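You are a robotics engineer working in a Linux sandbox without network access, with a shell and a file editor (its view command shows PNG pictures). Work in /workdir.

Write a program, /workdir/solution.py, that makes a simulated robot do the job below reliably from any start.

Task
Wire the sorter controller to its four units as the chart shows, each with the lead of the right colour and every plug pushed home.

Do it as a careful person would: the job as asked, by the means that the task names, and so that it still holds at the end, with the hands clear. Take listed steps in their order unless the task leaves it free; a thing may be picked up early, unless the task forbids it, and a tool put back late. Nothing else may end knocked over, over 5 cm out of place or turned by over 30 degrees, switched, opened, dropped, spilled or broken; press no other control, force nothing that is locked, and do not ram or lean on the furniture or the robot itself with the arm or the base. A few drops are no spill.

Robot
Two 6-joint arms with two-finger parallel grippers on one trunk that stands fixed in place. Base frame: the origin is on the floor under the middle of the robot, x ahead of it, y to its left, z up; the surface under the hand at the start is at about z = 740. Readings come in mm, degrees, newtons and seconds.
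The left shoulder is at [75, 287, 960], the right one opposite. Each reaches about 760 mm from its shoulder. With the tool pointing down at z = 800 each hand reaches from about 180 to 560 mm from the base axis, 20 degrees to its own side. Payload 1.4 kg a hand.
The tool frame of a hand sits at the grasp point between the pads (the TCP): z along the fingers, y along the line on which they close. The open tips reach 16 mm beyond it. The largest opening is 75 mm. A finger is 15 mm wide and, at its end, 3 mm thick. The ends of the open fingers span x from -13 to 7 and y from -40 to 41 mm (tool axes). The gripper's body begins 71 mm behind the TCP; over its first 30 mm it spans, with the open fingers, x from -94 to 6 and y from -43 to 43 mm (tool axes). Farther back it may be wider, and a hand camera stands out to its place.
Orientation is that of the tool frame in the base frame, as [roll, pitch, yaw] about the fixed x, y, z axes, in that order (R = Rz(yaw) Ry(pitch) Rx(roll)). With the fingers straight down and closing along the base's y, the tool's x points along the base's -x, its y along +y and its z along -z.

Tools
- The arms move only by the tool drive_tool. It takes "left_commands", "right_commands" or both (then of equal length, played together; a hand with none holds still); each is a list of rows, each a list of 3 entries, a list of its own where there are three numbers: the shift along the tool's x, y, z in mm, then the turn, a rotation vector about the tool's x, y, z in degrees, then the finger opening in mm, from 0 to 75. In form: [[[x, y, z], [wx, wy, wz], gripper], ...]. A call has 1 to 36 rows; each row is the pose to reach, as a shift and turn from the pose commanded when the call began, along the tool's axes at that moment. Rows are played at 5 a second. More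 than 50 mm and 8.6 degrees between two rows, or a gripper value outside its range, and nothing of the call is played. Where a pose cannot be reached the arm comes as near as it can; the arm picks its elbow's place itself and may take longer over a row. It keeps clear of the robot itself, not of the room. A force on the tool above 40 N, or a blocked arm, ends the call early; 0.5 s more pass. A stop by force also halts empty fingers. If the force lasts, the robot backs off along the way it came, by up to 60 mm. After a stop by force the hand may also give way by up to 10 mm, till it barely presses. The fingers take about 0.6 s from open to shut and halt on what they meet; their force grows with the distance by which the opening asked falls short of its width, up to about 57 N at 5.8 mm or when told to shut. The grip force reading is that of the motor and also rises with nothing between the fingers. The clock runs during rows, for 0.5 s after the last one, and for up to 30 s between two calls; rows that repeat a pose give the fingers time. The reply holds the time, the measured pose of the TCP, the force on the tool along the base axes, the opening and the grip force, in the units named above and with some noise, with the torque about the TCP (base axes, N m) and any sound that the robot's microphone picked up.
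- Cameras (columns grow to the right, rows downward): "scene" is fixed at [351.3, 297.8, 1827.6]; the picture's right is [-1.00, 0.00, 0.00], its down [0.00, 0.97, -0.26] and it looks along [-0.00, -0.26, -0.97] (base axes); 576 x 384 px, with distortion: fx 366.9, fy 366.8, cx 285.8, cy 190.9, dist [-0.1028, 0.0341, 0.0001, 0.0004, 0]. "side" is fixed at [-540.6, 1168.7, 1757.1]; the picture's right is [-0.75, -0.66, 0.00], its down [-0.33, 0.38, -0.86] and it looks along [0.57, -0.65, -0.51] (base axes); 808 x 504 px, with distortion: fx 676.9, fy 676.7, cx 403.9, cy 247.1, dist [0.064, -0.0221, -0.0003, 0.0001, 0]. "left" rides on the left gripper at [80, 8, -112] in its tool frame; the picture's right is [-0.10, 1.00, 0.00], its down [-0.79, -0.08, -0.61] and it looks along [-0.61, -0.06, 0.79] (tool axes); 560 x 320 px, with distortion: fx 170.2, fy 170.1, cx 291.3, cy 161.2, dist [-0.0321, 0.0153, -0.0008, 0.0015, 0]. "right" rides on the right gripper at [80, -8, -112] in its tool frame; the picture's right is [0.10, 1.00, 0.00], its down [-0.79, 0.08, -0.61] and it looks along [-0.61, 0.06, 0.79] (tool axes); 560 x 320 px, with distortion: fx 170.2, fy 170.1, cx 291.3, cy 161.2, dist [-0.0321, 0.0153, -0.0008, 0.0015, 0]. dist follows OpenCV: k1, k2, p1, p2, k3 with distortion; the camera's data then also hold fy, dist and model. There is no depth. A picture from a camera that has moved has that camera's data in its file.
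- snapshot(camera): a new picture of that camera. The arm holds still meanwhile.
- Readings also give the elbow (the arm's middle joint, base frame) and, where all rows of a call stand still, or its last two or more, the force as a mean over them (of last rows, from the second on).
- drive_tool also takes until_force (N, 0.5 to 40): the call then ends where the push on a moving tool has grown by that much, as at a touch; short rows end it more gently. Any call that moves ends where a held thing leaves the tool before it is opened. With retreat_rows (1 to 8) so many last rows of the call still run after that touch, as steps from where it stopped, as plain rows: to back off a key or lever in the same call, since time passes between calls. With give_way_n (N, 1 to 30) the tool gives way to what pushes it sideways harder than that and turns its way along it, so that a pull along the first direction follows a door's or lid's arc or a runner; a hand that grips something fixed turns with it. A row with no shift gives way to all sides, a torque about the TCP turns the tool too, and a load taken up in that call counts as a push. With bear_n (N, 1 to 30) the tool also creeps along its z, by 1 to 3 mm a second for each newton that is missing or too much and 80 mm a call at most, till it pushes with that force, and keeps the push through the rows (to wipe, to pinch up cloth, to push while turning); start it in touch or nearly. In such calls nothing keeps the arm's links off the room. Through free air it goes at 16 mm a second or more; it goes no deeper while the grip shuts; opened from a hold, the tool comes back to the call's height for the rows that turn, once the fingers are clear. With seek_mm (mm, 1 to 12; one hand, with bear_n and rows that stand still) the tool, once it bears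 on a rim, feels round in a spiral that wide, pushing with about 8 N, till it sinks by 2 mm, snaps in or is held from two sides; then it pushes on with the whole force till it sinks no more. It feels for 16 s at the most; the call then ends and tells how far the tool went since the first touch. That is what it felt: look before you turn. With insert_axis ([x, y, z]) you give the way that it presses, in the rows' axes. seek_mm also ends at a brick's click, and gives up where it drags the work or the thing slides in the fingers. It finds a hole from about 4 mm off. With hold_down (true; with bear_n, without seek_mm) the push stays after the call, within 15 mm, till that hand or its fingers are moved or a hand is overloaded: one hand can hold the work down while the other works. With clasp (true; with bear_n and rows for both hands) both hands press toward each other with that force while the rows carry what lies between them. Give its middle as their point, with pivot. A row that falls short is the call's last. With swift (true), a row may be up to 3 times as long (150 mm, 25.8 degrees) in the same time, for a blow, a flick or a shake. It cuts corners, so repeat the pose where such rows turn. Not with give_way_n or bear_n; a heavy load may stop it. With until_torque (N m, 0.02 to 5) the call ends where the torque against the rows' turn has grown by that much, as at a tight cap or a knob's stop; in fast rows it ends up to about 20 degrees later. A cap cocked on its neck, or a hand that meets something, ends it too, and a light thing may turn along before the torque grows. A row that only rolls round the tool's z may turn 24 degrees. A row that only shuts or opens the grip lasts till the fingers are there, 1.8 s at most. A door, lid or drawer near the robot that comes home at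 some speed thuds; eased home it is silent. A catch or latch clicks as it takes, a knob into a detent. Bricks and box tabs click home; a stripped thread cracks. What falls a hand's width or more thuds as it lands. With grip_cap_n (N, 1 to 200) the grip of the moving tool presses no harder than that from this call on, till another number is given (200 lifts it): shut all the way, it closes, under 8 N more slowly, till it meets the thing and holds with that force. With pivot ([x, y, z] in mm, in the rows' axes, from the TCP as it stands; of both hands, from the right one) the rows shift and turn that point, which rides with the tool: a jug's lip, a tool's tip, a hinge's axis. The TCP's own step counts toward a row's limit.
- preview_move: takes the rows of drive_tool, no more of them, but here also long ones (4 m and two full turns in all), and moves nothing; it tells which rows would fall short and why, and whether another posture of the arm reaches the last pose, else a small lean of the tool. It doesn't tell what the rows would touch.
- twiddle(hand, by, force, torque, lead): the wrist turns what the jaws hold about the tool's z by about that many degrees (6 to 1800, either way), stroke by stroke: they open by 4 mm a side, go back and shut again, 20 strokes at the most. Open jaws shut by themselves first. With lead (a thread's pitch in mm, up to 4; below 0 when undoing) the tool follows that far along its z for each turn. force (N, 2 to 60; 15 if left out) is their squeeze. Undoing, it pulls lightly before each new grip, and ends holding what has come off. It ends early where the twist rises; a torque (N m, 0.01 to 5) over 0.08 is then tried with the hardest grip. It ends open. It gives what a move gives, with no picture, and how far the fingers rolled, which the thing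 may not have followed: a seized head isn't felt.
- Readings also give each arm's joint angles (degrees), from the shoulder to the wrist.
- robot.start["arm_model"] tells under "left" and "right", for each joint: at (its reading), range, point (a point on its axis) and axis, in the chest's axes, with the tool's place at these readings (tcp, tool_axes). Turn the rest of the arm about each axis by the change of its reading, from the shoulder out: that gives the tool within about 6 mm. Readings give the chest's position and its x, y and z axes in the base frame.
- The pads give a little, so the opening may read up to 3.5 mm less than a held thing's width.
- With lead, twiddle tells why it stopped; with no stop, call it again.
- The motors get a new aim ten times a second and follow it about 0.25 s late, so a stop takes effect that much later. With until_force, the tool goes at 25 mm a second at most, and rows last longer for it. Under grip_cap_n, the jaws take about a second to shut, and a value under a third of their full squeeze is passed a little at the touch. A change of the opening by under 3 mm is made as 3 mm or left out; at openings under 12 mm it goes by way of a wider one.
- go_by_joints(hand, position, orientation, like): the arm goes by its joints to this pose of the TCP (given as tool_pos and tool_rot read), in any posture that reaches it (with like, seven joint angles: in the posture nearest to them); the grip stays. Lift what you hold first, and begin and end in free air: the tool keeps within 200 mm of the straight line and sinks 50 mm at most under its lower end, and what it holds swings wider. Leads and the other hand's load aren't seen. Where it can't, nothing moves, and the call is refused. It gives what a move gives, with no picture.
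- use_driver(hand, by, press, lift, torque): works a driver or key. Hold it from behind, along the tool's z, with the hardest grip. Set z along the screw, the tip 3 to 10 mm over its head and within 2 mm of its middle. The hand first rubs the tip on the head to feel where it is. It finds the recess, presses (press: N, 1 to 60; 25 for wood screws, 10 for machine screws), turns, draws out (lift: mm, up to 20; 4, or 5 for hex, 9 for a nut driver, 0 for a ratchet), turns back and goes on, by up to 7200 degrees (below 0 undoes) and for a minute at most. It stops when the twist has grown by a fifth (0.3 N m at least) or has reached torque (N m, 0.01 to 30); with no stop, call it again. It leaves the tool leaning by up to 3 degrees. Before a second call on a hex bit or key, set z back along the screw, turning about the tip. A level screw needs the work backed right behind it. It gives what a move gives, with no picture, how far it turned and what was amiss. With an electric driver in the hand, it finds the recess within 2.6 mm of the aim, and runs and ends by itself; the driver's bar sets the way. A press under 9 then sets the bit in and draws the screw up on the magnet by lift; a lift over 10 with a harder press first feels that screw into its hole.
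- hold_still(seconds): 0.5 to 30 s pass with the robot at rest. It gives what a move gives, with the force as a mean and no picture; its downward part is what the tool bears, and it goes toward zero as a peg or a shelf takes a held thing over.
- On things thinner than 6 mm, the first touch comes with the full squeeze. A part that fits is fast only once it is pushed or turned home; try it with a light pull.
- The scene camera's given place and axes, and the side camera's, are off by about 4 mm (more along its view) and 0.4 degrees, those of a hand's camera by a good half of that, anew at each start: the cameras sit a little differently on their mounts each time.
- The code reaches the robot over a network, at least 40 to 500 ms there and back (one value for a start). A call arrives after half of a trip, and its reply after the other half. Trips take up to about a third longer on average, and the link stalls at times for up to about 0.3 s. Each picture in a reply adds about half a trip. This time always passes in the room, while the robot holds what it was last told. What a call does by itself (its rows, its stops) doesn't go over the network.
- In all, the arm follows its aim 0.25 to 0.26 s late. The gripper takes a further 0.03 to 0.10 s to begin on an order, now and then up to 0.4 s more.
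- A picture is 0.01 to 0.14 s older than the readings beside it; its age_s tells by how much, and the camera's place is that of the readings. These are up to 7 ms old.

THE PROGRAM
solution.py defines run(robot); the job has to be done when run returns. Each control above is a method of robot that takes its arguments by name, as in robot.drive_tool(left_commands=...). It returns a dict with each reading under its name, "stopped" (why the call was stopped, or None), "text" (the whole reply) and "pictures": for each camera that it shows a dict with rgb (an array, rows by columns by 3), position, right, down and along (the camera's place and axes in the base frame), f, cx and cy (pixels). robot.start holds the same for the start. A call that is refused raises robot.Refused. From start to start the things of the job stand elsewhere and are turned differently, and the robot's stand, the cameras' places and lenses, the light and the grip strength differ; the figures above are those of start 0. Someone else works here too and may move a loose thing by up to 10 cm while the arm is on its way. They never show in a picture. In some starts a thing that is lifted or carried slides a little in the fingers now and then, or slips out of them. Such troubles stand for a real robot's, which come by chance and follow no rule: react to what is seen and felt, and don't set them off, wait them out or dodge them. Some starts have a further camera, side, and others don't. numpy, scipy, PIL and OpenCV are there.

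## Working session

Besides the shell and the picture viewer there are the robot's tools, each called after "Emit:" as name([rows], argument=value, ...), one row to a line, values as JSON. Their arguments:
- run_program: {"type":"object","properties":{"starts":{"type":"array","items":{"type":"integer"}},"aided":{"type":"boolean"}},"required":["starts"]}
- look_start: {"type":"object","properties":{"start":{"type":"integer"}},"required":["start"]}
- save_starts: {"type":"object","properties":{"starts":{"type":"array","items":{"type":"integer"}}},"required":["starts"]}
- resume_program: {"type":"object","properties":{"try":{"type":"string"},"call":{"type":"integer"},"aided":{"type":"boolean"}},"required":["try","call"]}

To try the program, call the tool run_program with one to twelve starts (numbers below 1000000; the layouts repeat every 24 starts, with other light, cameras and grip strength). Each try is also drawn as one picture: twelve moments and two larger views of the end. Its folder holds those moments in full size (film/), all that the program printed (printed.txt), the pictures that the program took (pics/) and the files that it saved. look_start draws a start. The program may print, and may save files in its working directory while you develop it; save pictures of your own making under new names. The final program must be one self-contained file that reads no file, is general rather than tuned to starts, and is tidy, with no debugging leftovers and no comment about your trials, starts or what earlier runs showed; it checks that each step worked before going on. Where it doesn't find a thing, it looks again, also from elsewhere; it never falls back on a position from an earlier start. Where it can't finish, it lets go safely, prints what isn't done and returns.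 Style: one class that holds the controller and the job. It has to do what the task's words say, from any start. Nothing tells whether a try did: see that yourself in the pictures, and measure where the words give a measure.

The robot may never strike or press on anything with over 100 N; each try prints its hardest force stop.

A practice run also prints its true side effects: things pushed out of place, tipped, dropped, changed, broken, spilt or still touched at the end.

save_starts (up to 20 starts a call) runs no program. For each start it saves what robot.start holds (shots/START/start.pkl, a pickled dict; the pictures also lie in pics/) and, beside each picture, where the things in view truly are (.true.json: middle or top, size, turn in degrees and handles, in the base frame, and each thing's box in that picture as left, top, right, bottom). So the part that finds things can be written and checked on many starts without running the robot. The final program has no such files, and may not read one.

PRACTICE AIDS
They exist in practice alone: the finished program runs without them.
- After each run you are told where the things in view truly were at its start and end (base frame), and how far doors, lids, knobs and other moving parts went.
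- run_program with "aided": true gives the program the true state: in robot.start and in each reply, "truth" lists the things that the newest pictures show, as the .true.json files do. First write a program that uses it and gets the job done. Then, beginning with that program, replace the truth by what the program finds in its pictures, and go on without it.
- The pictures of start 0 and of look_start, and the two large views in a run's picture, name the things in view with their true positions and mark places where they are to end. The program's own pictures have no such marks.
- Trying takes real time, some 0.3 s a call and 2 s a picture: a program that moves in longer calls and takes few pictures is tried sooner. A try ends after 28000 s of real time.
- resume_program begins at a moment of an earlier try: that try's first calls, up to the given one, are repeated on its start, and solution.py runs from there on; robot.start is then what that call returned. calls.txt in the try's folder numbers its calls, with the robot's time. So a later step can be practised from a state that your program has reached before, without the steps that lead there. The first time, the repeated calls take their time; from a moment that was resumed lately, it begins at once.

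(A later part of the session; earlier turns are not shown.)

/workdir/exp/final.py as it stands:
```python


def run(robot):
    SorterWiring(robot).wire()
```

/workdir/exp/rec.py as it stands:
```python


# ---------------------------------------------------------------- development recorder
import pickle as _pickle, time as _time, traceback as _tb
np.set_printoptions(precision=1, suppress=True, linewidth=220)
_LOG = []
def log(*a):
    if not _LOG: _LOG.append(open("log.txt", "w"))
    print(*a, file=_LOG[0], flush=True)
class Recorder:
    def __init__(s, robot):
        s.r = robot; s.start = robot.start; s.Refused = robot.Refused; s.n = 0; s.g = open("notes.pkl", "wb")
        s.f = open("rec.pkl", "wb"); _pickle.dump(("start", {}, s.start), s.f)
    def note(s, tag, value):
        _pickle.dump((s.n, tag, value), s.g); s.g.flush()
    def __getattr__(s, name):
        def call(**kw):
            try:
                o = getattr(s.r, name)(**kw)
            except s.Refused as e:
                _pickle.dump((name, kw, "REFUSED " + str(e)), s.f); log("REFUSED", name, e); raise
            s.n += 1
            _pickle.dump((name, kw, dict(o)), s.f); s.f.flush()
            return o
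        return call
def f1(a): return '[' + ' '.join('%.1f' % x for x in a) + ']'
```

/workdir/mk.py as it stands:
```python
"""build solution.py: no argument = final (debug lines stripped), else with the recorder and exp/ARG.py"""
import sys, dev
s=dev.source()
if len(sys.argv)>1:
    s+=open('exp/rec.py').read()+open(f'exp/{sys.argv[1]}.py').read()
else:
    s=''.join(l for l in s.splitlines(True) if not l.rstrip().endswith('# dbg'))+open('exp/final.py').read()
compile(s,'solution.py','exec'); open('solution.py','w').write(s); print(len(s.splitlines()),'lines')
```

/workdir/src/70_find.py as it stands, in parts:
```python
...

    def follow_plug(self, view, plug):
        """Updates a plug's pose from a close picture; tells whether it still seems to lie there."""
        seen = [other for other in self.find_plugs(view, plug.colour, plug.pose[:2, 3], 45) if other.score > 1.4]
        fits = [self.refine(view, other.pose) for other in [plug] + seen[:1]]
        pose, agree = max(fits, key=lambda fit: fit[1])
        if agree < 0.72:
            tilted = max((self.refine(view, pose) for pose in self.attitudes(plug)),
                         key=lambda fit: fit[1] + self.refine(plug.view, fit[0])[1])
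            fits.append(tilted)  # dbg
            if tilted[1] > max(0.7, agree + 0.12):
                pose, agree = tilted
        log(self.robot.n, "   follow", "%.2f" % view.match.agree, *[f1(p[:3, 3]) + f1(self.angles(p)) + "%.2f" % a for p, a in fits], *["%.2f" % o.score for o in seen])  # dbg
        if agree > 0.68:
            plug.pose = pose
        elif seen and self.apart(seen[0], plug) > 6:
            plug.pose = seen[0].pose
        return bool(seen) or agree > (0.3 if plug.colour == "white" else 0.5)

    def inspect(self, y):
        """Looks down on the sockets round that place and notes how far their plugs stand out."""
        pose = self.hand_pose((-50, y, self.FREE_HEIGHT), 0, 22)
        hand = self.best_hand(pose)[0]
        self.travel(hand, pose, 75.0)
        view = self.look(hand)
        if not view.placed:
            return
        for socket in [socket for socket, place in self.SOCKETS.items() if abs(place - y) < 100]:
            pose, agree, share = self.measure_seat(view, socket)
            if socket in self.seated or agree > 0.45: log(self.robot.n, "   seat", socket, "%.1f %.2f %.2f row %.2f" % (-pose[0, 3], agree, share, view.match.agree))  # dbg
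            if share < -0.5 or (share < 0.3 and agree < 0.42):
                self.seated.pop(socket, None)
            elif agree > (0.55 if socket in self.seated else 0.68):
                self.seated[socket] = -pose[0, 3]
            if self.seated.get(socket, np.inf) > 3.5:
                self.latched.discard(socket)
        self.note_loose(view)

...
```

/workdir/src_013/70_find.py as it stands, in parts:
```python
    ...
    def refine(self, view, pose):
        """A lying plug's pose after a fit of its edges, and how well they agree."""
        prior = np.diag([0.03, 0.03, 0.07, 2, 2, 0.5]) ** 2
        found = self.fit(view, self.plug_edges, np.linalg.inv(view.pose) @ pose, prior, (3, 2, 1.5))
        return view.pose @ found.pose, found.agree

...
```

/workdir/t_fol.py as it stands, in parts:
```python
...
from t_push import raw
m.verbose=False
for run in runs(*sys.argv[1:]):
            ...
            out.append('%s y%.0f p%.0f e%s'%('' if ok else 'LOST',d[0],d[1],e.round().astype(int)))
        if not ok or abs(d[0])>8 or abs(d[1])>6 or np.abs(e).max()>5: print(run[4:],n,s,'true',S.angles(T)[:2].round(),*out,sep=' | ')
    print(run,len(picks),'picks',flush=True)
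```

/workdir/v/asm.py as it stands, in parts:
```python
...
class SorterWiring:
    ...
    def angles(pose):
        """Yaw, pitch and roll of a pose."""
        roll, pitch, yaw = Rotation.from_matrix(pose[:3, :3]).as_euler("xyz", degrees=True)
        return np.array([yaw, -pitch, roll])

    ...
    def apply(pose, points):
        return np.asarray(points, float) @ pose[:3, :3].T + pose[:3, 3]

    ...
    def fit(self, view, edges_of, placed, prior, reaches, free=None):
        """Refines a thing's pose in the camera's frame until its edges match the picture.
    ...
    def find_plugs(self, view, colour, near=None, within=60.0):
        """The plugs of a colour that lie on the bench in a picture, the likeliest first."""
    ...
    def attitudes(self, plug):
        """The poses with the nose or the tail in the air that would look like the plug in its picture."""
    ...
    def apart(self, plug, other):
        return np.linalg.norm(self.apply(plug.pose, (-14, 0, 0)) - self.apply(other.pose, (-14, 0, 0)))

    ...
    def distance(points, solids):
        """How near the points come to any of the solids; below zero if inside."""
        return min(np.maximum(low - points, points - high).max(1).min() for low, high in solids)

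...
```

```bash
cd /workdir && python3 - <<'E'
p='src/70_find.py'; s=open(p).read()
a=s.index('    def follow_plug(self, view, plug):'); b=s.index('    def inspect(self, y):')
s=s[:a]+'''    def follow_plug(self, view, plug):
        """Updates a plug's pose from a close picture; tells whether it still seems to lie there.

        A picture from close behind tells the heading and the side well, but not the distance.
        """
        seen = [other for other in self.find_plugs(view, plug.colour, plug.pose[:2, 3], 45) if other.score > 1.4]
        fits = [self.refine(view, other.pose) for other in [plug] + seen[:1]]
        pose, agree = max(fits, key=lambda fit: fit[1] + 0.06 * (fit is fits[0]))
        log(self.robot.n, "   follow", "%.2f" % view.match.agree, *[f1(p[:3, 3]) + f1(self.angles(p)) + "%.2f" % a for p, a in fits], *["%.2f" % o.score for o in seen])  # dbg
        if agree < 0.67:
            tilted, better = max((self.refine(view, pose) for pose in self.attitudes(plug)),
                                 key=lambda fit: fit[1] + self.refine(plug.view, fit[0])[1])
            if better > max(0.7, agree + 0.15) and abs(self.angles(np.linalg.inv(plug.pose) @ tilted)[0]) > 12:
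                log(self.robot.n, "   tilted", f1(tilted[:3, 3]), f1(self.angles(tilted)), "%.2f" % better)  # dbg
                plug.pose = tilted
                return True
        if agree > 0.68 or (seen and self.apart(seen[0], plug) > 6):
            pose = pose if agree > 0.68 else seen[0].pose
            step = np.linalg.inv(plug.pose) @ pose
            (along, aside, _), turn = self.apply(step, (-14, 0, 0)) + (14, 0, 0), self.angles(step)[0]
            lies_still = abs(along) < 15 and abs(aside) < 6 and abs(turn) < 12
            plug.pose = plug.pose @ self.pose((-14, aside, 0), turn) @ self.pose((14, 0, 0)) if lies_still else pose
        return bool(seen) or agree > (0.3 if plug.colour == "white" else 0.5)

'''+s[b:]
open(p,'w').write(s)
E
sed -i 's/^    print(run,len(picks).*$//; s/^m.verbose=False$/m.verbose=False; E=[]/; s/^        if not ok or/        E.append((d[0],d[1],*e))\n        if not ok or/' t_fol.py; echo 'E=np.array(E); print(len(E),np.median(np.abs(E),0),np.percentile(np.abs(E),90,axis=0))' >> t_fol.py
(python3 t_fol.py 017_start0 017_start1 017_start3 > v/o1 2>&1 &  python3 t_fol.py 017_start5 017_start7 017_start8 017_start9 016_start3 016_start9 > v/o2 2>&1; wait); cat v/o1 v/o2
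```

```text
start0 | 89 | C | true | [ -1. -12.] |  y-0 p11 e[ 7  1 -2] |  y-1 p11 e[ 7  1 -2] |  y-1 p11 e[ 7  1 -2]
start11 | 93 | D | true | [ 20. -10.] |  y-1 p10 e[ 1  0 -4] |  y0 p10 e[ 1 -1 -4] |  y2 p10 e[ 1  0 -4]
start14 | 179 | BELT | true | [-49.  -0.] |  y-4 p0 e[-1  1  0] |  y-4 p0 e[-1  1  0] | LOST y-4 p0 e[-1  1  0]
start15 | 14 | B | true | [-23.   8.] |  y3 p-8 e[ 3  0 -2] |  y3 p-8 e[ 3  0 -2] |  y3 p-8 e[ 3  0 -2]
start18 | 440 | B | true | [45. -7.] |  y3 p7 e[ 3 -2 -3] |  y-1 p7 e[ 3 -1 -3] |  y-2 p7 e[ 3  0 -3]
start18 | 489 | D | true | [-15.  -6.] |  y0 p6 e[ 5  1 -2] |  y-0 p6 e[ 5  0 -2] |  y0 p6 e[ 5  0 -2]
start3 | 13 | A | true | [23. 24.] |  y-4 p-24 e[-1  0 -3] |  y-4 p-24 e[-1 -1 -2] |  y-6 p-24 e[-1 -1 -2]
80 [0.7  0.25 0.73 0.62 0.16] [1.94 3.2  1.76 1.37 2.32]
start3 | 13 | A | true | [23. 24.] |  y-4 p-24 e[ 0  0 -3] |  y-4 p-24 e[ 0  0 -3] |  y-4 p-24 e[ 0  0 -3]
start3 | 212 | A | true | [-82. -11.] |  y-20 p12 e[ 4  8 -4] |  y-20 p12 e[ 4  8 -4] |  y-20 p11 e[ 2  7 -4]
start3 | 322 | D | true | [-15.  -8.] |  y-3 p8 e[ 0  2 -3] |  y0 p8 e[ 0  0 -3] |  y-0 p8 e[ 0  0 -3]
start9 | 157 | BELT | true | [31. -6.] |  y7 p6 e[ 3 -2 -5] |  y7 p6 e[ 3 -2 -5] |  y7 p6 e[ 3 -2 -5]
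start7 | 168 | BELT | true | [-37.  -0.] |  y-8 p0 e[0 2 0] |  y-8 p0 e[0 2 0] |  y-8 p0 e[0 2 0]
66 [0.82 0.35 0.75 0.52 0.14] [2.69 3.91 1.68 2.49 0.94]
```

```bash
cd /workdir && python3 mk.py job && rm -rf src_018 && cp -r src src_018
```

```text
1552 lines
```

Emit:
run_program(starts=[2,4,6,10,13,16,21,22,23,8,15,18], aided=true)

```text
start 2: the program ran to its end; ended at 436 s after 285 calls; force stops 0; side effects: none; picture: runs/018_start2/film.png
truly, at the start (base frame, mm): yellow lead middle [332.0, 160.0, 743.0]; yellow plug middle [441.0, 344.0, 747.0], turned -96.0 degrees; yellow plug middle [400.0, -44.0, 747.0], turned -96.0 degrees; red lead middle [387.0, 143.0, 743.0]; red plug middle [447.0, 289.0, 747.0], turned -89.0 degrees; red plug middle [452.0, -1.0, 747.0], turned -89.0 degrees; white lead middle [304.0, -298.0, 713.0]; white plug middle [404.0, -121.0, 749.0], turned -97.0 degrees; white plug middle [355.0, -509.0, 752.0], turned -115.0 degrees; blue lead middle [394.0, -271.0, 743.0]; blue plug middle [498.0, -151.0, 747.0], turned -107.0 degrees; blue plug middle [413.0, -429.0, 747.0], turned -107.0 degrees
truly, at the end (base frame, mm): yellow lead middle [398.0, 62.0, 755.0]; yellow plug middle [526.0, 195.0, 778.0], turned -90.0 degrees; yellow plug middle [525.0, -70.0, 778.0], turned -90.0 degrees; red lead middle [447.0, -41.0, 759.0]; red plug middle [524.0, 90.0, 778.0], turned -90.0 degrees; red plug middle [523.0, -171.0, 778.0], turned -89.0 degrees; white lead middle [397.0, -152.0, 758.0]; white plug middle [523.0, -20.0, 777.0], turned -90.0 degrees; white plug middle [523.0, -280.0, 779.0], turned -89.0 degrees; blue lead middle [450.0, -254.0, 758.0]; blue plug middle [525.0, -120.0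, 778.0], turned -90.0 degrees; blue plug middle [525.0, -385.0, 778.0], turned -90.0 degrees; hand wheel middle [418.0, 685.0, 748.0], turned -90.0 degrees; sorting cup middle [543.0, -635.0, 762.0], turned -90.0 degrees; bearing ball middle [447.0, -713.0, 761.0], turned -90.0 degrees; scrap tray middle [608.0, 480.0, 755.0], turned -90.0 degrees
All eight plugs are home.

start 4: the program ran to its end; ended at 498 s after 262 calls; force stops 0; side effects: none; picture: runs/018_start4/film.png
truly, at the start (base frame, mm): yellow lead middle [381.0, 174.0, 743.0]; yellow plug middle [494.0, 357.0, 747.0], turned -98.0 degrees; yellow plug middle [425.0, -31.0, 747.0], turned -98.0 degrees; red lead middle [331.0, 134.0, 744.0]; red plug middle [340.0, 292.0, 747.0], turned -70.0 degrees; red plug middle [437.0, 17.0, 747.0], turned -71.0 degrees; white lead middle [263.0, -258.0, 728.0]; white plug middle [379.0, -80.0, 747.0], turned -96.0 degrees; white plug middle [318.0, -466.0, 749.0], turned -104.0 degrees; blue lead middle [387.0, -294.0, 743.0]; blue plug middle [417.0, -138.0, 747.0], turned -77.0 degrees; blue plug middle [483.0, -420.0, 747.0], turned -77.0 degrees
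truly, at the end (base frame, mm): yellow lead middle [349.0, 121.0, 755.0]; yellow plug middle [476.0, 245.0, 778.0], turned -90.0 degrees; yellow plug middle [475.0, -20.0, 778.0], turned -90.0 degrees; red lead middle [393.0, 11.0, 767.0]; red plug middle [474.0, 140.0, 778.0], turned -90.0 degrees; red plug middle [474.0, -120.0, 778.0], turned -90.0 degrees; white lead middle [346.0, -100.0, 757.0]; white plug middle [474.0, 30.0, 778.0], turned -90.0 degrees; white plug middle [474.0, -230.0, 778.0], turned -90.0 degrees; blue lead middle [399.0, -202.0, 758.0]; blue plug middle [475.0, -70.0, 778.0], turned -90.0 degrees; blue plug middle [475.0, -335.0, 777.0], turned -90.0 degrees; sorting cup middle [493.0, -585.0, 762.0], turned -90.0 degrees; bearing ball middle [397.0, -663.0, 761.0], turned -90.0 degrees; bearing ball middle [439.0, -663.0, 761.0], turned -90.0 degrees; bearing ball middle [397.0, -705.0, 761.0], turned -90.0 degrees
All eight plugs are home.

start 6: the program ran to its end; ended at 345 s after 212 calls; force stops 0; side effects: none; picture: runs/018_start6/film.png
truly, at the start (base frame, mm): yellow lead middle [382.0, 256.0, 744.0]; yellow plug middle [441.0, 459.0, 747.0], turned -84.0 degrees; yellow plug middle [493.0, 78.0, 747.0], turned -80.0 degrees; red lead middle [386.0, 250.0, 744.0]; red plug middle [447.0, 382.0, 747.0], turned -100.0 degrees; red plug middle [465.0, 120.0, 747.0], turned -79.0 degrees; white lead middle [315.0, -177.0, 729.0]; white plug middle [389.0, 21.0, 748.0], turned -85.0 degrees; white plug middle [410.0, -367.0, 747.0], turned -89.0 degrees; blue lead middle [408.0, -162.0, 743.0]; blue plug middle [495.0, -29.0, 747.0], turned -99.0 degrees; blue plug middle [448.0, -315.0,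 747.0], turned -99.0 degrees; bearing ball middle [447.0, -563.0, 761.0], turned -90.0 degrees; bearing ball middle [447.0, -605.0, 761.0], turned -90.0 degrees; bearing ball middle [489.0, -563.0, 761.0], turned -90.0 degrees; ball rest middle [468.0, -605.0, 747.0], turned -90.0 degrees
truly, at the end (base frame, mm): yellow lead middle [431.0, 199.0, 755.0]; yellow plug middle [525.0, 345.0, 778.0], turned -92.0 degrees; yellow plug middle [526.0, 80.0, 778.0], turned -90.0 degrees; red lead middle [446.0, 113.0, 762.0]; red plug middle [524.0, 240.0, 778.0], turned -90.0 degrees; red plug middle [524.0, -20.0, 778.0], turned -90.0 degrees; white lead middle [397.0, 2.0, 755.0]; white plug middle [524.0, 130.0, 777.0], turned -90.0 degrees; white plug middle [524.0, -130.0, 778.0], turned -90.0 degrees; blue lead middle [449.0, -102.0, 758.0]; blue plug middle [525.0, 30.0, 778.0], turned -90.0 degrees; blue plug middle [525.0, -235.0, 778.0], turned -90.0 degrees; bearing ball middle [447.0, -563.0, 761.0], turned -90.0 degrees; bearing ball middle [447.0, -605.0, 761.0], turned -90.0 degrees; bearing ball middle [489.0, -563.0, 761.0], turned -90.0 degrees; bearing ball middle [489.0, -605.0, 761.0], turned -90.0 degrees
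All eight plugs are home.

start 10: the program ran to its end; ended at 658 s after 336 calls; force stops 0; side effects: none; picture: runs/018_start10/film.png
truly, at the start (base frame, mm): yellow lead middle [331.0, 230.0, 744.0]; yellow plug middle [404.0, 431.0, 747.0], turned -85.0 degrees; yellow plug middle [435.0, 43.0, 747.0], turned -87.0 degrees; red lead middle [330.0, 236.0, 744.0]; red plug middle [407.0, 376.0, 747.0], turned -94.0 degrees; red plug middle [376.0, 84.0, 748.0], turned -97.0 degrees; white lead middle [399.0, -204.0, 743.0]; white plug middle [450.0, 4.0, 747.0], turned -80.0 degrees; white plug middle [520.0, -380.0, 747.0], turned -80.0 degrees; blue lead middle [369.0, -274.0, 744.0]; blue plug middle [436.0, -131.0, 747.0], turned -92.0 degrees; blue plug middle [431.0, -420.0, 747.0], turned -91.0 degrees
truly, at the end (base frame, mm): yellow lead middle [382.0, 148.0, 767.0]; yellow plug middle [475.0, 295.0, 778.0], turned -90.0 degrees; yellow plug middle [475.0, 30.0, 778.0], turned -89.0 degrees; red lead middle [397.0, 61.0, 758.0]; red plug middle [474.0, 190.0, 778.0], turned -90.0 degrees; red plug middle [473.0, -70.0, 778.0], turned -90.0 degrees; white lead middle [363.0, -71.0, 758.0]; white plug middle [474.0, 80.0, 778.0], turned -90.0 degrees; white plug middle [474.0, -180.0, 778.0], turned -90.0 degrees; blue lead middle [397.0, -152.0, 764.0]; blue plug middle [475.0, -20.0, 777.0], turned -90.0 degrees; blue plug middle [475.0, -285.0, 778.0], turned -90.0 degrees; bearing ball middle [397.0, -613.0, 761.0], turned -90.0 degrees; sorting cup middle [493.0, -535.0, 762.0], turned -90.0 degrees; bearing ball middle [439.0, -613.0, 761.0], turned -90.0 degrees; bearing ball middle [397.0, -655.0, 761.0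], turned -90.0 degrees
All eight plugs are home.

start 13: the program ran to its end; ended at 379 s after 240 calls; force stops 0; side effects: none; picture: runs/018_start13/film.png
truly, at the start (base frame, mm): yellow lead middle [364.0, 241.0, 744.0]; yellow plug middle [466.0, 428.0, 747.0], turned -94.0 degrees; yellow plug middle [445.0, 39.0, 747.0], turned -95.0 degrees; red lead middle [395.0, 250.0, 743.0]; red plug middle [515.0, 353.0, 747.0], turned -116.0 degrees; red plug middle [390.0, 97.0, 748.0], turned -111.0 degrees; white lead middle [296.0, -212.0, 743.0]; white plug middle [375.0, -14.0, 747.0], turned -88.0 degrees; white plug middle [392.0, -404.0, 747.0], turned -88.0 degrees; blue lead middle [327.0, -240.0, 743.0]; blue plug middle [350.0, -83.0, 747.0], turned -74.0 degrees; blue plug middle [428.0, -362.0, 747.0], turned -74.0 degrees
truly, at the end (base frame, mm): yellow lead middle [348.0, 165.0, 755.0]; yellow plug middle [475.0, 295.0, 779.0], turned -90.0 degrees; yellow plug middle [475.0, 30.0, 778.0], turned -90.0 degrees; red lead middle [396.0, 60.0, 758.0]; red plug middle [474.0, 190.0, 777.0], turned -90.0 degrees; red plug middle [473.0, -70.0, 778.0], turned -90.0 degrees; white lead middle [347.0, -49.0, 756.0]; white plug middle [474.0, 80.0, 778.0], turned -90.0 degrees; white plug middle [474.0, -180.0, 778.0], turned -90.0 degrees; blue lead middle [399.0, -153.0, 758.0]; blue plug middle [475.0, -20.0, 778.0], turned -90.0 degrees; blue plug middle [475.0, -285.0, 778.0], turned -90.0 degrees; bearing ball middle [397.0, -613.0, 761.0], turned -90.0 degrees; sorting cup middle [493.0, -535.0, 762.0], turned -90.0 degrees; bearing ball middle [439.0, -613.0, 761.0], turned -90.0 degrees; bearing ball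 middle [397.0, -655.0, 761.0], turned -90.0 degrees
All eight plugs are home.

start 16: the program ran to its end; ended at 343 s after 222 calls; force stops 0; side effects: none; picture: runs/018_start16/film.png
truly, at the start (base frame, mm): yellow lead middle [347.0, 290.0, 743.0]; yellow plug middle [468.0, 467.0, 747.0], turned -100.0 degrees; yellow plug middle [403.0, 82.0, 747.0], turned -100.0 degrees; red lead middle [408.0, 210.0, 748.0]; red plug middle [470.0, 353.0, 747.0], turned -91.0 degrees; red plug middle [465.0, 63.0, 747.0], turned -91.0 degrees; white lead middle [374.0, -47.0, 743.0]; white plug middle [482.0, 137.0, 747.0], turned -96.0 degrees; white plug middle [439.0, -250.0, 747.0], turned -96.0 degrees; blue lead middle [453.0, -218.0, 743.0]; blue plug middle [501.0, -68.0, 747.0], turned -84.0 degrees; blue plug middle [530.0, -356.0, 747.0], turned -84.0 degrees; bearing ball middle [447.0, -563.0, 761.0], turned -90.0 degrees; bearing ball middle [447.0, -605.0, 761.0], turned -90.0 degrees; bearing ball middle [489.0, -563.0, 761.0], turned -90.0 degrees; sorting cup middle [543.0, -485.0, 762.0], turned -90.0 degrees
truly, at the end (base frame, mm): yellow lead middle [397.0, 213.0, 758.0]; yellow plug middle [524.0, 345.0, 779.0], turned -90.0 degrees; yellow plug middle [526.0, 80.0, 778.0], turned -90.0 degrees; red lead middle [446.0, 113.0, 769.0]; red plug middle [524.0, 240.0, 778.0], turned -90.0 degrees; red plug middle [523.0, -20.0, 777.0], turned -90.0 degrees; white lead middle [397.0, -2.0, 754.0]; white plug middle [523.0, 130.0, 777.0], turned -90.0 degrees; white plug middle [524.0, -130.0, 778.0], turned -90.0 degrees; blue lead middle [449.0, -103.0, 758.0]; blue plug middle [525.0, 30.0, 778.0], turned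 -90.0 degrees; blue plug middle [525.0, -235.0, 778.0], turned -90.0 degrees; bearing ball middle [447.0, -563.0, 761.0], turned -90.0 degrees; bearing ball middle [447.0, -605.0, 761.0], turned -90.0 degrees; bearing ball middle [489.0, -563.0, 761.0], turned -90.0 degrees; ball rest middle [468.0, -605.0, 747.0], turned -90.0 degrees
All eight plugs are home.

start 21: the program ran to its end; ended at 537 s after 268 calls; force stops 3, the hardest at 40 N; side effects: none; picture: runs/018_start21/film.png
truly, at the start (base frame, mm): yellow lead middle [402.0, 199.0, 743.0]; yellow plug middle [526.0, 373.0, 747.0], turned -101.0 degrees; yellow plug middle [453.0, -10.0, 747.0], turned -101.0 degrees; red lead middle [423.0, 202.0, 743.0]; red plug middle [525.0, 323.0, 747.0], turned -107.0 degrees; red plug middle [442.0, 45.0, 747.0], turned -107.0 degrees; white lead middle [338.0, -317.0, 742.0]; white plug middle [380.0, -107.0, 747.0], turned -77.0 degrees; white plug middle [466.0, -488.0, 747.0], turned -77.0 degrees; blue lead middle [444.0, -326.0, 743.0]; blue plug middle [477.0, -171.0, 747.0], turned -78.0 degrees; blue plug middle [537.0, -455.0, 747.0], turned -78.0 degrees; hand wheel middle [418.0, 735.0, 748.0], turned -90.0 degrees; scrap tray middle [608.0, 530.0, 755.0], turned -90.0 degrees
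truly, at the end (base frame, mm): yellow lead middle [449.0, 63.0, 758.0]; yellow plug middle [525.0, 244.0, 778.0], turned -88.0 degrees; yellow plug middle [525.0, -20.0, 778.0], turned -90.0 degrees; red lead middle [446.0, 11.0, 764.0]; red plug middle [524.0, 140.0, 778.0], turned -90.0 degrees; red plug middle [523.0, -120.0, 778.0], turned -90.0 degrees; white lead middle [397.0, -108.0, 754.0]; white plug middle [524.0, 30.0, 778.0], turned -90.0 degrees; white plug middle [524.0, -230.0, 778.0], turned -90.0 degrees; blue lead middle [498.0, -209.0, 758.0]; blue plug middle [524.0, -69.0, 778.0], turned -93.0 degrees; blue plug middle [525.0, -335.0, 777.0], turned -90.0 degrees; bearing ball middle [447.0, -663.0, 761.0], turned -90.0 degrees; sorting cup middle [543.0, -585.0, 762.0], turned -90.0 degrees; bearing ball middle [489.0, -663.0, 761.0], turned -90.0 degrees; bearing ball middle [447.0, -705.0, 761.0], turned -90.0 degrees
All eight plugs are home.

start 22: the program ran to its end; ended at 459 s after 289 calls; force stops 0; side effects: none; picture: runs/018_start22/film.png
truly, at the start (base frame, mm): yellow lead middle [305.0, 229.0, 711.0]; yellow plug middle [392.0, 409.0, 750.0], turned -93.0 degrees; yellow plug middle [373.0, 22.0, 750.0], turned -111.0 degrees; red lead middle [485.0, 258.0, 743.0]; red plug middle [607.0, 359.0, 747.0], turned -117.0 degrees; red plug middle [476.0, 100.0, 747.0], turned -117.0 degrees; white lead middle [392.0, -253.0, 743.0]; white plug middle [423.0, -28.0, 747.0], turned -74.0 degrees; white plug middle [532.0, -402.0, 747.0], turned -74.0 degrees; blue lead middle [396.0, -225.0, 743.0]; blue plug middle [477.0, -88.0, 747.0], turned -96.0 degrees; blue plug middle [444.0, -376.0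, 747.0], turned -96.0 degrees
truly, at the end (base frame, mm): yellow lead middle [398.0, 165.0, 757.0]; yellow plug middle [525.0, 295.0, 778.0], turned -91.0 degrees; yellow plug middle [525.0, 30.0, 778.0], turned -90.0 degrees; red lead middle [446.0, 60.0, 758.0]; red plug middle [523.0, 190.0, 777.0], turned -91.0 degrees; red plug middle [524.0, -70.0, 778.0], turned -90.0 degrees; white lead middle [399.0, -73.0, 755.0]; white plug middle [524.0, 80.0, 778.0], turned -90.0 degrees; white plug middle [523.0, -180.0, 778.0], turned -90.0 degrees; blue lead middle [451.0, -154.0, 759.0]; blue plug middle [525.0, -20.0, 778.0], turned -90.0 degrees; blue plug middle [525.0, -286.0, 779.0], turned -89.0 degrees; bearing ball middle [447.0, -613.0, 761.0], turned -90.0 degrees; bearing ball middle [489.0, -613.0, 761.0], turned -90.0 degrees; bearing ball middle [447.0, -655.0, 761.0], turned -90.0 degrees; sorting cup middle [543.0, -535.0, 762.0], turned -90.0 degrees
All eight plugs are home.

start 23: the program ran to its end; ended at 657 s after 386 calls; force stops 1, the hardest at 40 N; side effects: none; picture: runs/018_start23/film.png
truly, at the start (base frame, mm): yellow lead middle [347.0, 209.0, 743.0]; yellow plug middle [416.0, 411.0, 747.0], turned -84.0 degrees; yellow plug middle [455.0, 23.0, 747.0], turned -84.0 degrees; red lead middle [365.0, 206.0, 743.0]; red plug middle [387.0, 362.0, 747.0], turned -75.0 degrees; red plug middle [464.0, 82.0, 747.0], turned -75.0 degrees; white lead middle [320.0, -221.0, 743.0]; white plug middle [418.0, -31.0, 747.0], turned -93.0 degrees; white plug middle [396.0, -420.0, 747.0], turned -93.0 degrees; blue lead middle [432.0, -277.0, 743.0]; blue plug middle [445.0, -119.0, 747.0], turned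 -70.0 degrees; blue plug middle [542.0, -392.0, 747.0], turned -70.0 degrees
truly, at the end (base frame, mm): yellow lead middle [348.0, 159.0, 756.0]; yellow plug middle [475.0, 295.0, 778.0], turned -90.0 degrees; yellow plug middle [475.0, 30.0, 778.0], turned -90.0 degrees; red lead middle [303.0, -47.0, 727.0]; red plug middle [231.0, -26.0, 591.0], turned 34.0 degrees; red plug middle [474.0, -70.0, 778.0], turned -90.0 degrees; white lead middle [347.0, -48.0, 756.0]; white plug middle [474.0, 80.0, 778.0], turned -90.0 degrees; white plug middle [473.0, -180.0, 778.0], turned -90.0 degrees; blue lead middle [399.0, -153.0, 759.0]; blue plug middle [475.0, -20.0, 778.0], turned -90.0 degrees; blue plug middle [475.0, -285.0, 778.0], turned -90.0 degrees; bearing ball middle [397.0, -613.0, 761.0], turned -90.0 degrees; sorting cup middle [493.0, -535.0, 762.0], turned -90.0 degrees; bearing ball middle [439.0, -613.0, 761.0], turned -90.0 degrees; bearing ball middle [397.0, -655.0, 761.0], turned -90.0 degrees
Not plugged home: GATES

start 8: the program ran to its end; ended at 629 s after 374 calls; force stops 0; side effects: none; picture: runs/018_start8/film.png
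truly, at the start (base frame, mm): yellow lead middle [281.0, 267.0, 743.0]; yellow plug middle [377.0, 459.0, 747.0], turned -92.0 degrees; yellow plug middle [363.0, 69.0, 747.0], turned -92.0 degrees; red lead middle [443.0, 324.0, 743.0]; red plug middle [546.0, 444.0, 747.0], turned -107.0 degrees; red plug middle [459.0, 167.0, 747.0], turned -107.0 degrees; white lead middle [366.0, -167.0, 743.0]; white plug middle [456.0, 27.0, 747.0], turned -91.0 degrees; white plug middle [450.0, -363.0, 747.0], turned -91.0 degrees; blue lead middle [346.0, -54.0, 748.0]; blue plug middle [435.0, 77.0, 747.0], turned -102.0 degrees; blue plug middle [376.0, -207.0, 747.0], turned -102.0 degrees
truly, at the end (base frame, mm): yellow lead middle [356.0, 239.0, 757.0]; yellow plug middle [476.0, 345.0, 778.0], turned -90.0 degrees; yellow plug middle [476.0, 80.0, 778.0], turned -90.0 degrees; red lead middle [394.0, 111.0, 769.0]; red plug middle [474.0, 240.0, 778.0], turned -91.0 degrees; red plug middle [473.0, -20.0, 778.0], turned -90.0 degrees; white lead middle [354.0, -25.0, 755.0]; white plug middle [472.0, 130.0, 778.0], turned -89.0 degrees; white plug middle [473.0, -130.0, 777.0], turned -89.0 degrees; blue lead middle [400.0, -106.0, 760.0]; blue plug middle [475.0, 30.0, 778.0], turned -91.0 degrees; blue plug middle [475.0, -235.0, 778.0], turned -90.0 degrees; bearing ball middle [397.0, -563.0, 761.0], turned -90.0 degrees; bearing ball middle [439.0, -563.0, 761.0], turned -90.0 degrees; bearing ball middle [397.0, -605.0, 761.0], turned -90.0 degrees; sorting cup middle [493.0, -485.0, 762.0], turned -90.0 degrees
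All eight plugs are home.

start 15: the program ran to its end; ended at 415 s after 258 calls; force stops 0; side effects: none; picture: runs/018_start15/film.png
truly, at the start (base frame, mm): yellow lead middle [260.0, 245.0, 720.0]; yellow plug middle [369.0, 421.0, 747.0], turned -98.0 degrees; yellow plug middle [311.0, 32.0, 751.0], turned -113.0 degrees; red lead middle [336.0, 225.0, 743.0]; red plug middle [384.0, 376.0, 747.0], turned -84.0 degrees; red plug middle [414.0, 87.0, 747.0], turned -84.0 degrees; white lead middle [392.0, -161.0, 743.0]; white plug middle [457.0, 43.0, 747.0], turned -84.0 degrees; white plug middle [500.0, -345.0, 747.0], turned -84.0 degrees; blue lead middle [312.0, -173.0, 743.0]; blue plug middle [400.0, -41.0, 747.0], turned -100.0 degrees; blue plug middle [351.0, -327.0, 747.0], turned -100.0 degrees; wiring chart middle [738.0, 83.0, 873.0], turned -80.0 degrees
truly, at the end (base frame, mm): yellow lead middle [348.0, 164.0, 756.0]; yellow plug middle [476.0, 295.0, 778.0], turned -90.0 degrees; yellow plug middle [476.0, 30.0, 778.0], turned -90.0 degrees; red lead middle [393.0, 60.0, 768.0]; red plug middle [474.0, 190.0, 778.0], turned -91.0 degrees; red plug middle [473.0, -70.0, 777.0], turned -90.0 degrees; white lead middle [347.0, -51.0, 754.0]; white plug middle [474.0, 80.0, 778.0], turned -90.0 degrees; white plug middle [473.0, -180.0, 778.0], turned -90.0 degrees; blue lead middle [400.0, -154.0, 757.0]; blue plug middle [475.0, -20.0, 778.0], turned -90.0 degrees; blue plug middle [475.0, -286.0, 777.0], turned -88.0 degrees; bearing ball middle [397.0, -613.0, 761.0], turned -90.0 degrees; sorting cup middle [493.0, -535.0, 762.0], turned -90.0 degrees; bearing ball middle [439.0, -613.0, 761.0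], turned -90.0 degrees; bearing ball middle [397.0, -655.0, 761.0], turned -90.0 degrees
All eight plugs are home.

start 18: the program ran to its end; ended at 466 s after 295 calls; force stops 1, the hardest at 40 N; side effects: none; picture: runs/018_start18/film.png
truly, at the start (base frame, mm): yellow lead middle [330.0, 200.0, 743.0]; yellow plug middle [456.0, 373.0, 747.0], turned -102.0 degrees; yellow plug middle [378.0, -9.0, 747.0], turned -102.0 degrees; red lead middle [370.0, 182.0, 743.0]; red plug middle [435.0, 327.0, 747.0], turned -91.0 degrees; red plug middle [431.0, 37.0, 747.0], turned -91.0 degrees; white lead middle [424.0, -271.0, 745.0]; white plug middle [446.0, -47.0, 747.0], turned -73.0 degrees; white plug middle [562.0, -419.0, 747.0], turned -73.0 degrees; blue lead middle [367.0, -303.0, 743.0]; blue plug middle [370.0, -145.0, 747.0], turned -67.0 degrees; blue plug middle [483.0, -412.0, 747.0], turned -67.0 degrees; scrap tray middle [558.0, 530.0, 755.0], turned -90.0 degrees; hand wheel middle [368.0, 735.0, 748.0], turned -90.0 degrees; wiring chart middle [695.0, -36.0, 873.0], turned -85.0 degrees
truly, at the end (base frame, mm): yellow lead middle [349.0, 112.0, 756.0]; yellow plug middle [476.0, 245.0, 778.0], turned -90.0 degrees; yellow plug middle [475.0, -21.0, 778.0], turned -89.0 degrees; red lead middle [422.0, 11.0, 772.0]; red plug middle [473.0, 140.0, 777.0], turned -91.0 degrees; red plug middle [472.0, -120.0, 778.0], turned -91.0 degrees; white lead middle [378.0, -134.0, 763.0]; white plug middle [472.0, 29.0, 778.0], turned -89.0 degrees; white plug middle [473.0, -230.0, 778.0], turned -90.0 degrees; blue lead middle [400.0, -201.0, 757.0]; blue plug middle [475.0, -70.0, 778.0], turned -90.0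 degrees; blue plug middle [475.0, -335.0, 777.0], turned -90.0 degrees; sorting cup middle [493.0, -585.0, 762.0], turned -90.0 degrees; bearing ball middle [397.0, -663.0, 761.0], turned -90.0 degrees; bearing ball middle [439.0, -663.0, 761.0], turned -90.0 degrees; scrap tray middle [558.0, 530.0, 755.0], turned -90.0 degrees
All eight plugs are home.
```

```bash
cd /workdir && python3 sm.py '018*'; cat t_home.py; python3 t_home.py '018*' 2>&1 | tail -30
```

```text
018_start10 14A ok, 37B[38,1,30,0,0] ok, 62CX ok, 
 86 D: l[38,1,34,0,-12]X w14.7 pitch4 f f f f f pitch-7 f f f f f put[-45,-75 
 134 D: r[38,1,30,-2,0] w15.0 pitch5 f f p22 f p22 f f f f p22 f p22 f f p22 put[-45,-75 180BELT ok, 205COUNTER[38,0,34,0,0] ok, 229DX ok, 261GATES[38,0,34,0,0] ok, 
 285 SENSOR: l w15.0 f p22 p27! seatA,1.7,0.73,1.00 
 314 push again A: w14.7 p22 
END 658.4 [] Counter({'D': 2}) Counter({'A': 0, 'B': 0, 'C': 0, 'D': 0, 'BELT': 0, 'COUNTER': 0, 'GATES': 0, 'SENSOR': 0})
018_start13 
 14 shift GATES: l[38,1,34,0,-12] w14.8 put[-45,345 34B ok, 59C[31,0,34,0,0] ok, 
 83 D: rX w14.8 pitch-4 f p22! 111A ok, 
 134 SENSOR: l w14.8 f p22 p27 STOP(stopped in row 10 (left hand) p27r! p16! 161GATES ok, 185COUNTER[38,1,30,2,0] ok, 209BELT ok, 
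END 379.2 [] Counter() Counter({'GATES': 1, 'B': 0, 'C': 0, 'D': 0, 'A': 0, 'SENSOR': 0, 'COUNTER': 0, 'BELT': 0})
018_start15 
 14 shift B: l[12,0,34,0,0] w14.9 put[-45,140 
 35 shift BELT: r[38,1,30,0,12] w14.9 put[-45,-370 55C ok, 79DX ok, 103A ok, 126B ok, 151GATES[38,0,34,0,0] ok, 175SENSOR[38,0,34,0,0] ok, 
 200 COUNTER: r w15.2 pitch-4 f p22 p27 STOP(stopped in row 10 (right han) p27r p16 STOP(stopped in row 14 (right han) p27r! p16! 229BELT ok, 
END 414.5 [] Counter() Counter({'B': 1, 'BELT': 1, 'C': 0, 'D': 0, 'A': 0, 'GATES': 0, 'SENSOR': 0, 'COUNTER': 0})
018_start16 16A ok, 
 39 D: l[38,1,30,2,0] w14.7 pitch-5 f p22! 62CX ok, 85BX ok, 
 108 SENSOR: l w14.7 f p22 p27 STOP(stopped in row 9 (left hand)) p27r! p16! 137GATES ok, 161BELT ok, 
 188 COUNTER: no haul [0.2 192COUNTER ok, 
END 342.9 [] Counter({'COUNTER': 1}) Counter({'A': 0, 'D': 0, 'C': 0, 'B': 0, 'SENSOR': 0, 'GATES': 0, 'BELT': 0, 'COUNTER': 0})
018_start18 
 17 shift BELT: r w15.1 put[-45,-415 
 35 shift A: r w15.1 put[-45,140 
 57 B: rX w14.8 pitch7 f p22! 84DX ok, 
 113 A: r[38,1,30,2,0] w15.1 pitch-8 f f p22 p27 p27r! 
 139 C: r[22,0,34,0,0] w15.1 put[-45,-30 159GATES ok, 182SENSOR ok, 
 207 C: rX STOP(stopped in row 1 (right hand) w15.1 f p22 p27! 
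 237 COUNTER: r w15.1 f p22 p27 STOP(stopped in row 9 (right hand) p27r! p16! 265BELT ok, 
END 465.7 [] Counter() Counter({'BELT': 1, 'A': 1, 'B': 0, 'D': 0, 'C': 0, 'GATES': 0, 'SENSOR': 0, 'COUNTER': 0})
018_start2 
 13 shift BELT: r[31,0,34,0,0] w15.0 put[-45,-415 30B ok, 59C ok, 87D ok, 112A ok, 
 138 COUNTER: rX w15.2 pitch14 put[-45,-290 159GATES ok, 182SENSOR ok, 208BELT ok, 
 233 COUNTER: r w15.2 pitch4 f p22 p27 STOP(stopped in row 9 (right hand) p27r p16 STOP(stopped in row 12 (right han) p27r p16 seatCOUNTER,5.1,0.91,0.00 
 265 push again COUNTER: w15.2 p22! 
END 436.2 [] Counter({'COUNTER': 1}) Counter({'BELT': 1, 'B': 0, 'C': 0, 'D': 0, 'A': 0, 'COUNTER': 0, 'GATES': 0, 'SENSOR': 0})
018_start21 13B ok, 39CX ok, 
 63 D: rX w15.4 STOP(stopped in row 10 (right han) f f f f STOP(stopped in row 3 (right hand) f put[-45,-85 
 99 A: rX w15.2 f p22! seatB,2.1,0.73,1.00 
 120 push again B: w15.0 p22 136DX ok, 161BELT ok, 
 184 COUNTER: r w15.0 f STOP(stopped in row 9 (right hand) p22 p16 STOP(stopped in row 9 (right hand) p27 p16 STOP(stopped in row 10 (right han) p27r! p16! 216SENSOR ok, 239GATESX ok, 
END 536.7 [] Counter({'D': 1}) Counter({'B': 0, 'C': 0, 'D': 0, 'A': 0, 'BELT': 0, 'COUNTER': 0, 'SENSOR': 0, 'GATES': 0})
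018_start22 
 14 shift GATES: l[38,1,34,0,-12] w15.1 put[-45,350 
 30 B: l w19.2 
 42 B: l w18.5 55C ok, 79D ok, 105A ok, 
 128 B: l w19.0 140GATES ok, 
 167 B: no haul [0.6 
 174 COUNTER: r w14.9 pitch-13 f p22 p27 STOP(stopped in row 24 (right han) p27r p16 STOP(stopped in row 20 (right han) p27r! p16! 203BELT ok, 227SENSOR ok, 256B[38,0,34,0,0] ok, 
END 458.6 [] Counter({'B': 4}) Counter({'GATES': 1, 'B': 0, 'C': 0, 'D': 0, 'A': 0, 'COUNTER': 0, 'BELT': 0, 'SENSOR': 0})
018_start23 13B ok, 38D[38,1,26,2,0] ok, 
 66 A: lX STOP(stopped in row 3 (left hand)) w14.8 HEARD(pop) f f f p22! seatD,-3.3,0.12,-1.00 
 109 D: haul left 23 pinch0.0 
 125 D: 
 125 unplug B: w14.6 HEARD(pop) p-14! p-21! put[-85,35 seatB,1.9,0.12,-1.00 
 144 D: haul left 19 pinch3.2 157CX ok, 181COUNTER ok, 207BELT ok, 230D[31,0,34,0,0]X ok, 281B ok, 305SENSOR ok, 
END 657.1 ['GATES'] Counter({'GATES': 9, 'D': 2}) Counter({'B': 0, 'D': 0, 'A': 0, 'C': 0, 'COUNTER': 0, 'BELT': 0, 'GATES': 0, 'SENSOR': 0})
018_start4 
 13 shift BELT: r[12,0,34,0,0] w15.3 put[-45,-425 29B[38,1,30,0,0]X ok, 53C ok, 
 76 D: haul left 20 pinch3.8 94D ok, 122GATESX ok, 
 148 A: l w15.1 f p22! seatB,1.5,0.80,1.00 
 169 push again B: w15.0 p22 seatA,3.2,0.55,1.00 183SENSOR ok, 210COUNTER ok, 233BELT ok, 
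END 498.0 [] Counter() Counter({'BELT': 1, 'B': 0, 'C': 0, 'D': 0, 'GATES': 0, 'A': 0, 'SENSOR': 0, 'COUNTER': 0})
018_start6 16B ok, 39C ok, 62DX ok, 85A ok, 
 108 GATES: l w15.1 pitch-4 f f f p22! 135SENSOR ok, 160COUNTER[38,1,30,0,0] ok, 183BELT ok, 
END 344.9 [] Counter() Counter({'B': 0, 'C': 0, 'D': 0, 'A': 0, 'GATES': 0, 'SENSOR': 0, 'COUNTER': 0, 'BELT': 0})
018_start8 
 14 shift GATES: l w15.1 put[-45,355 32DX ok, 55A ok, 
 78 C: l[38,1,30,2,0] w15.1 pitch-10 f f p22 p27 p27r p27r! 105B[38,0,34,0,0]X ok, 133GATES[38,0,34,0,0] ok, 
 158 SENSOR: l w15.1 pitch6 f f p22 p27 STOP(stopped in row 9 (left hand)) p27r p16 STOP(stopped in row 12 (left hand) p27r p16 seatSENSOR,4.5,0.67,1.00 
 186 push again SENSOR: w15.1 p22! 203BELT ok, 
 229 COUNTER: r w0.3 
 245 COUNTER: r w14.9 STOP(stopped in row 5 (right hand) 
 264 COUNTER: r w15.1 f p22 f p22 p27 STOP(stopped in row 10 (right han) p27r p16 STOP(stopped in row 9 (right hand) p27r p16 seatCOUNTER,2.5,0.34,0.00 
 295 COUNTER: r w15.1 f p22 p27! seatBELT,2.0,0.85,1.00 
 324 push again BELT: w14.9 p22 seatBELT,1.3,0.84,1.00 
 338 push again BELT: w14.9 p22 seatBELT,1.5,0.84,1.00 
 352 push again BELT: w15.1 p22 
END 629.0 [] Counter({'COUNTER': 3}) Counter({'GATES': 1, 'D': 0, 'A': 0, 'C': 0, 'B': 0, 'SENSOR': 0, 'BELT': 0, 'COUNTER': 0})
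"""raw true x of each seated plug's middle over time, relative to the row"""
from dev import *
from t_truth import row_of
import sys,collections
SO={"SENSOR": 290.0, "GATES": 185.0, "A": 75.0, "B": 25.0,"C": -25.0, "D": -75.0, "BELT": -185.0, "COUNTER": -290.0}
for run in sorted(os.path.basename(d) for p in sys.argv[1:] for d in glob.glob(f'runs/{p}')):
    R=records(run); row=row_of(run); H=collections.defaultdict(list)
    for n,(name,kw,o) in enumerate(R):
        if 'snap' in str(o.get('heard')): H['snap'].append(n)
        for t in o.get('truth',[]):
            if 'plug' in t['name']:
                c=np.array(t['centre'])-(row[0],row[1],740)
                for s,y in SO.items():
                    if abs(c[1]-y)<2.5 and c[2]>34 and c[0]>-17:
                        v=(c[0],t['yaw']+90,t['tilt']-90)
                        if not H[s] or H[s][-1][1]!=v: H[s].append((n,v))
    print(run,'snaps',H['snap'])
    for s in SO:
        print('  ',s,*['%d:%g(%g,%g)'%(n,*v) for n,v in H[s]][:22])
   D 56:-9(0,0) 78:-9(1,0) 247:-9(0,2)
   BELT 223:-10(-1,1) 224:-10(0,1)
   COUNTER 197:-12(0,1) 198:-8(0,0)
018_start4 snaps [46, 69, 112, 140, 164, 200, 226, 249]
   SENSOR 200:-7(0,1)
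   GATES 140:-9(0,1)
   A 164:-9(0,0)
   B 45:-11(0,1) 46:-8(0,1) 85:-8(0,0) 88:-10(-6,1) 104:-10(-5,1) 106:-10(0,0) 175:-10(1,0) 176:-7(0,0) 178:-8(0,0)
   C 69:-8(-1,0) 71:-8(0,1)
   D 112:-9(0,0) 114:-9(0,1)
   BELT 249:-9(0,0)
   COUNTER 226:-8(-1,2) 228:-8(0,2)
018_start6 snaps [32, 55, 78, 101, 128, 152, 176, 199]
   SENSOR 152:-8(0,0) 154:-8(-2,0)
   GATES 128:-9(0,1)
   A 101:-9(0,2)
   B 32:-7(0,0)
   C 55:-7(0,1) 57:-8(0,1) 175:-8(0,0)
   D 78:-9(0,1)
   BELT 199:-9(0,1)
   COUNTER 176:-8(-1,0) 178:-8(0,0)
018_start8 snaps [48, 71, 98, 126, 151, 193, 220, 312]
   SENSOR 175:-14(-1,-5) 176:-15(-1,-6) 177:-14(-1,-5) 180:-13(-1,-2) 182:-13(-4,-1) 192:-13(1,0) 193:-7(0,0)
   GATES 150:-13(-2,1) 151:-9(-1,1)
   A 71:-9(0,0) 84:-9(0,1) 88:-11(2,-3) 93:-11(1,-3) 119:-11(1,-2) 168:-11(1,-1) 220:-11(1,0)
   B 125:-10(0,1) 126:-7(0,0)
   C 95:-16(0,10) 96:-15(-1,10) 97:-13(-1,9) 98:-8(0,3) 99:-8(0,2) 285:-8(-1,2) 287:-8(-1,1)
   D 48:-9(0,2) 65:-10(-1,-1) 88:-10(0,-1) 92:-10(0,0) 113:-10(0,-1)
   BELT 219:-16(-1,1) 220:-10(0,1) 233:-10(0,2) 235:-10(0,4) 251:-10(0,7) 255:-10(0,8) 257:-10(0,9) 259:-10(0,6) 274:-10(0,5) 332:-10(-1,5) 333:-10(0,5) 334:-10(0,4) 347:-10(1,4) 349:-10(0,4) 360:-10(1,3) 361:-10(1,2)
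   COUNTER 282:-14(-1,3) 283:-13(-1,2) 311:-12(-1,2) 312:-8(0,1) 313:-8(0,0) 314:-8(0,1)
```

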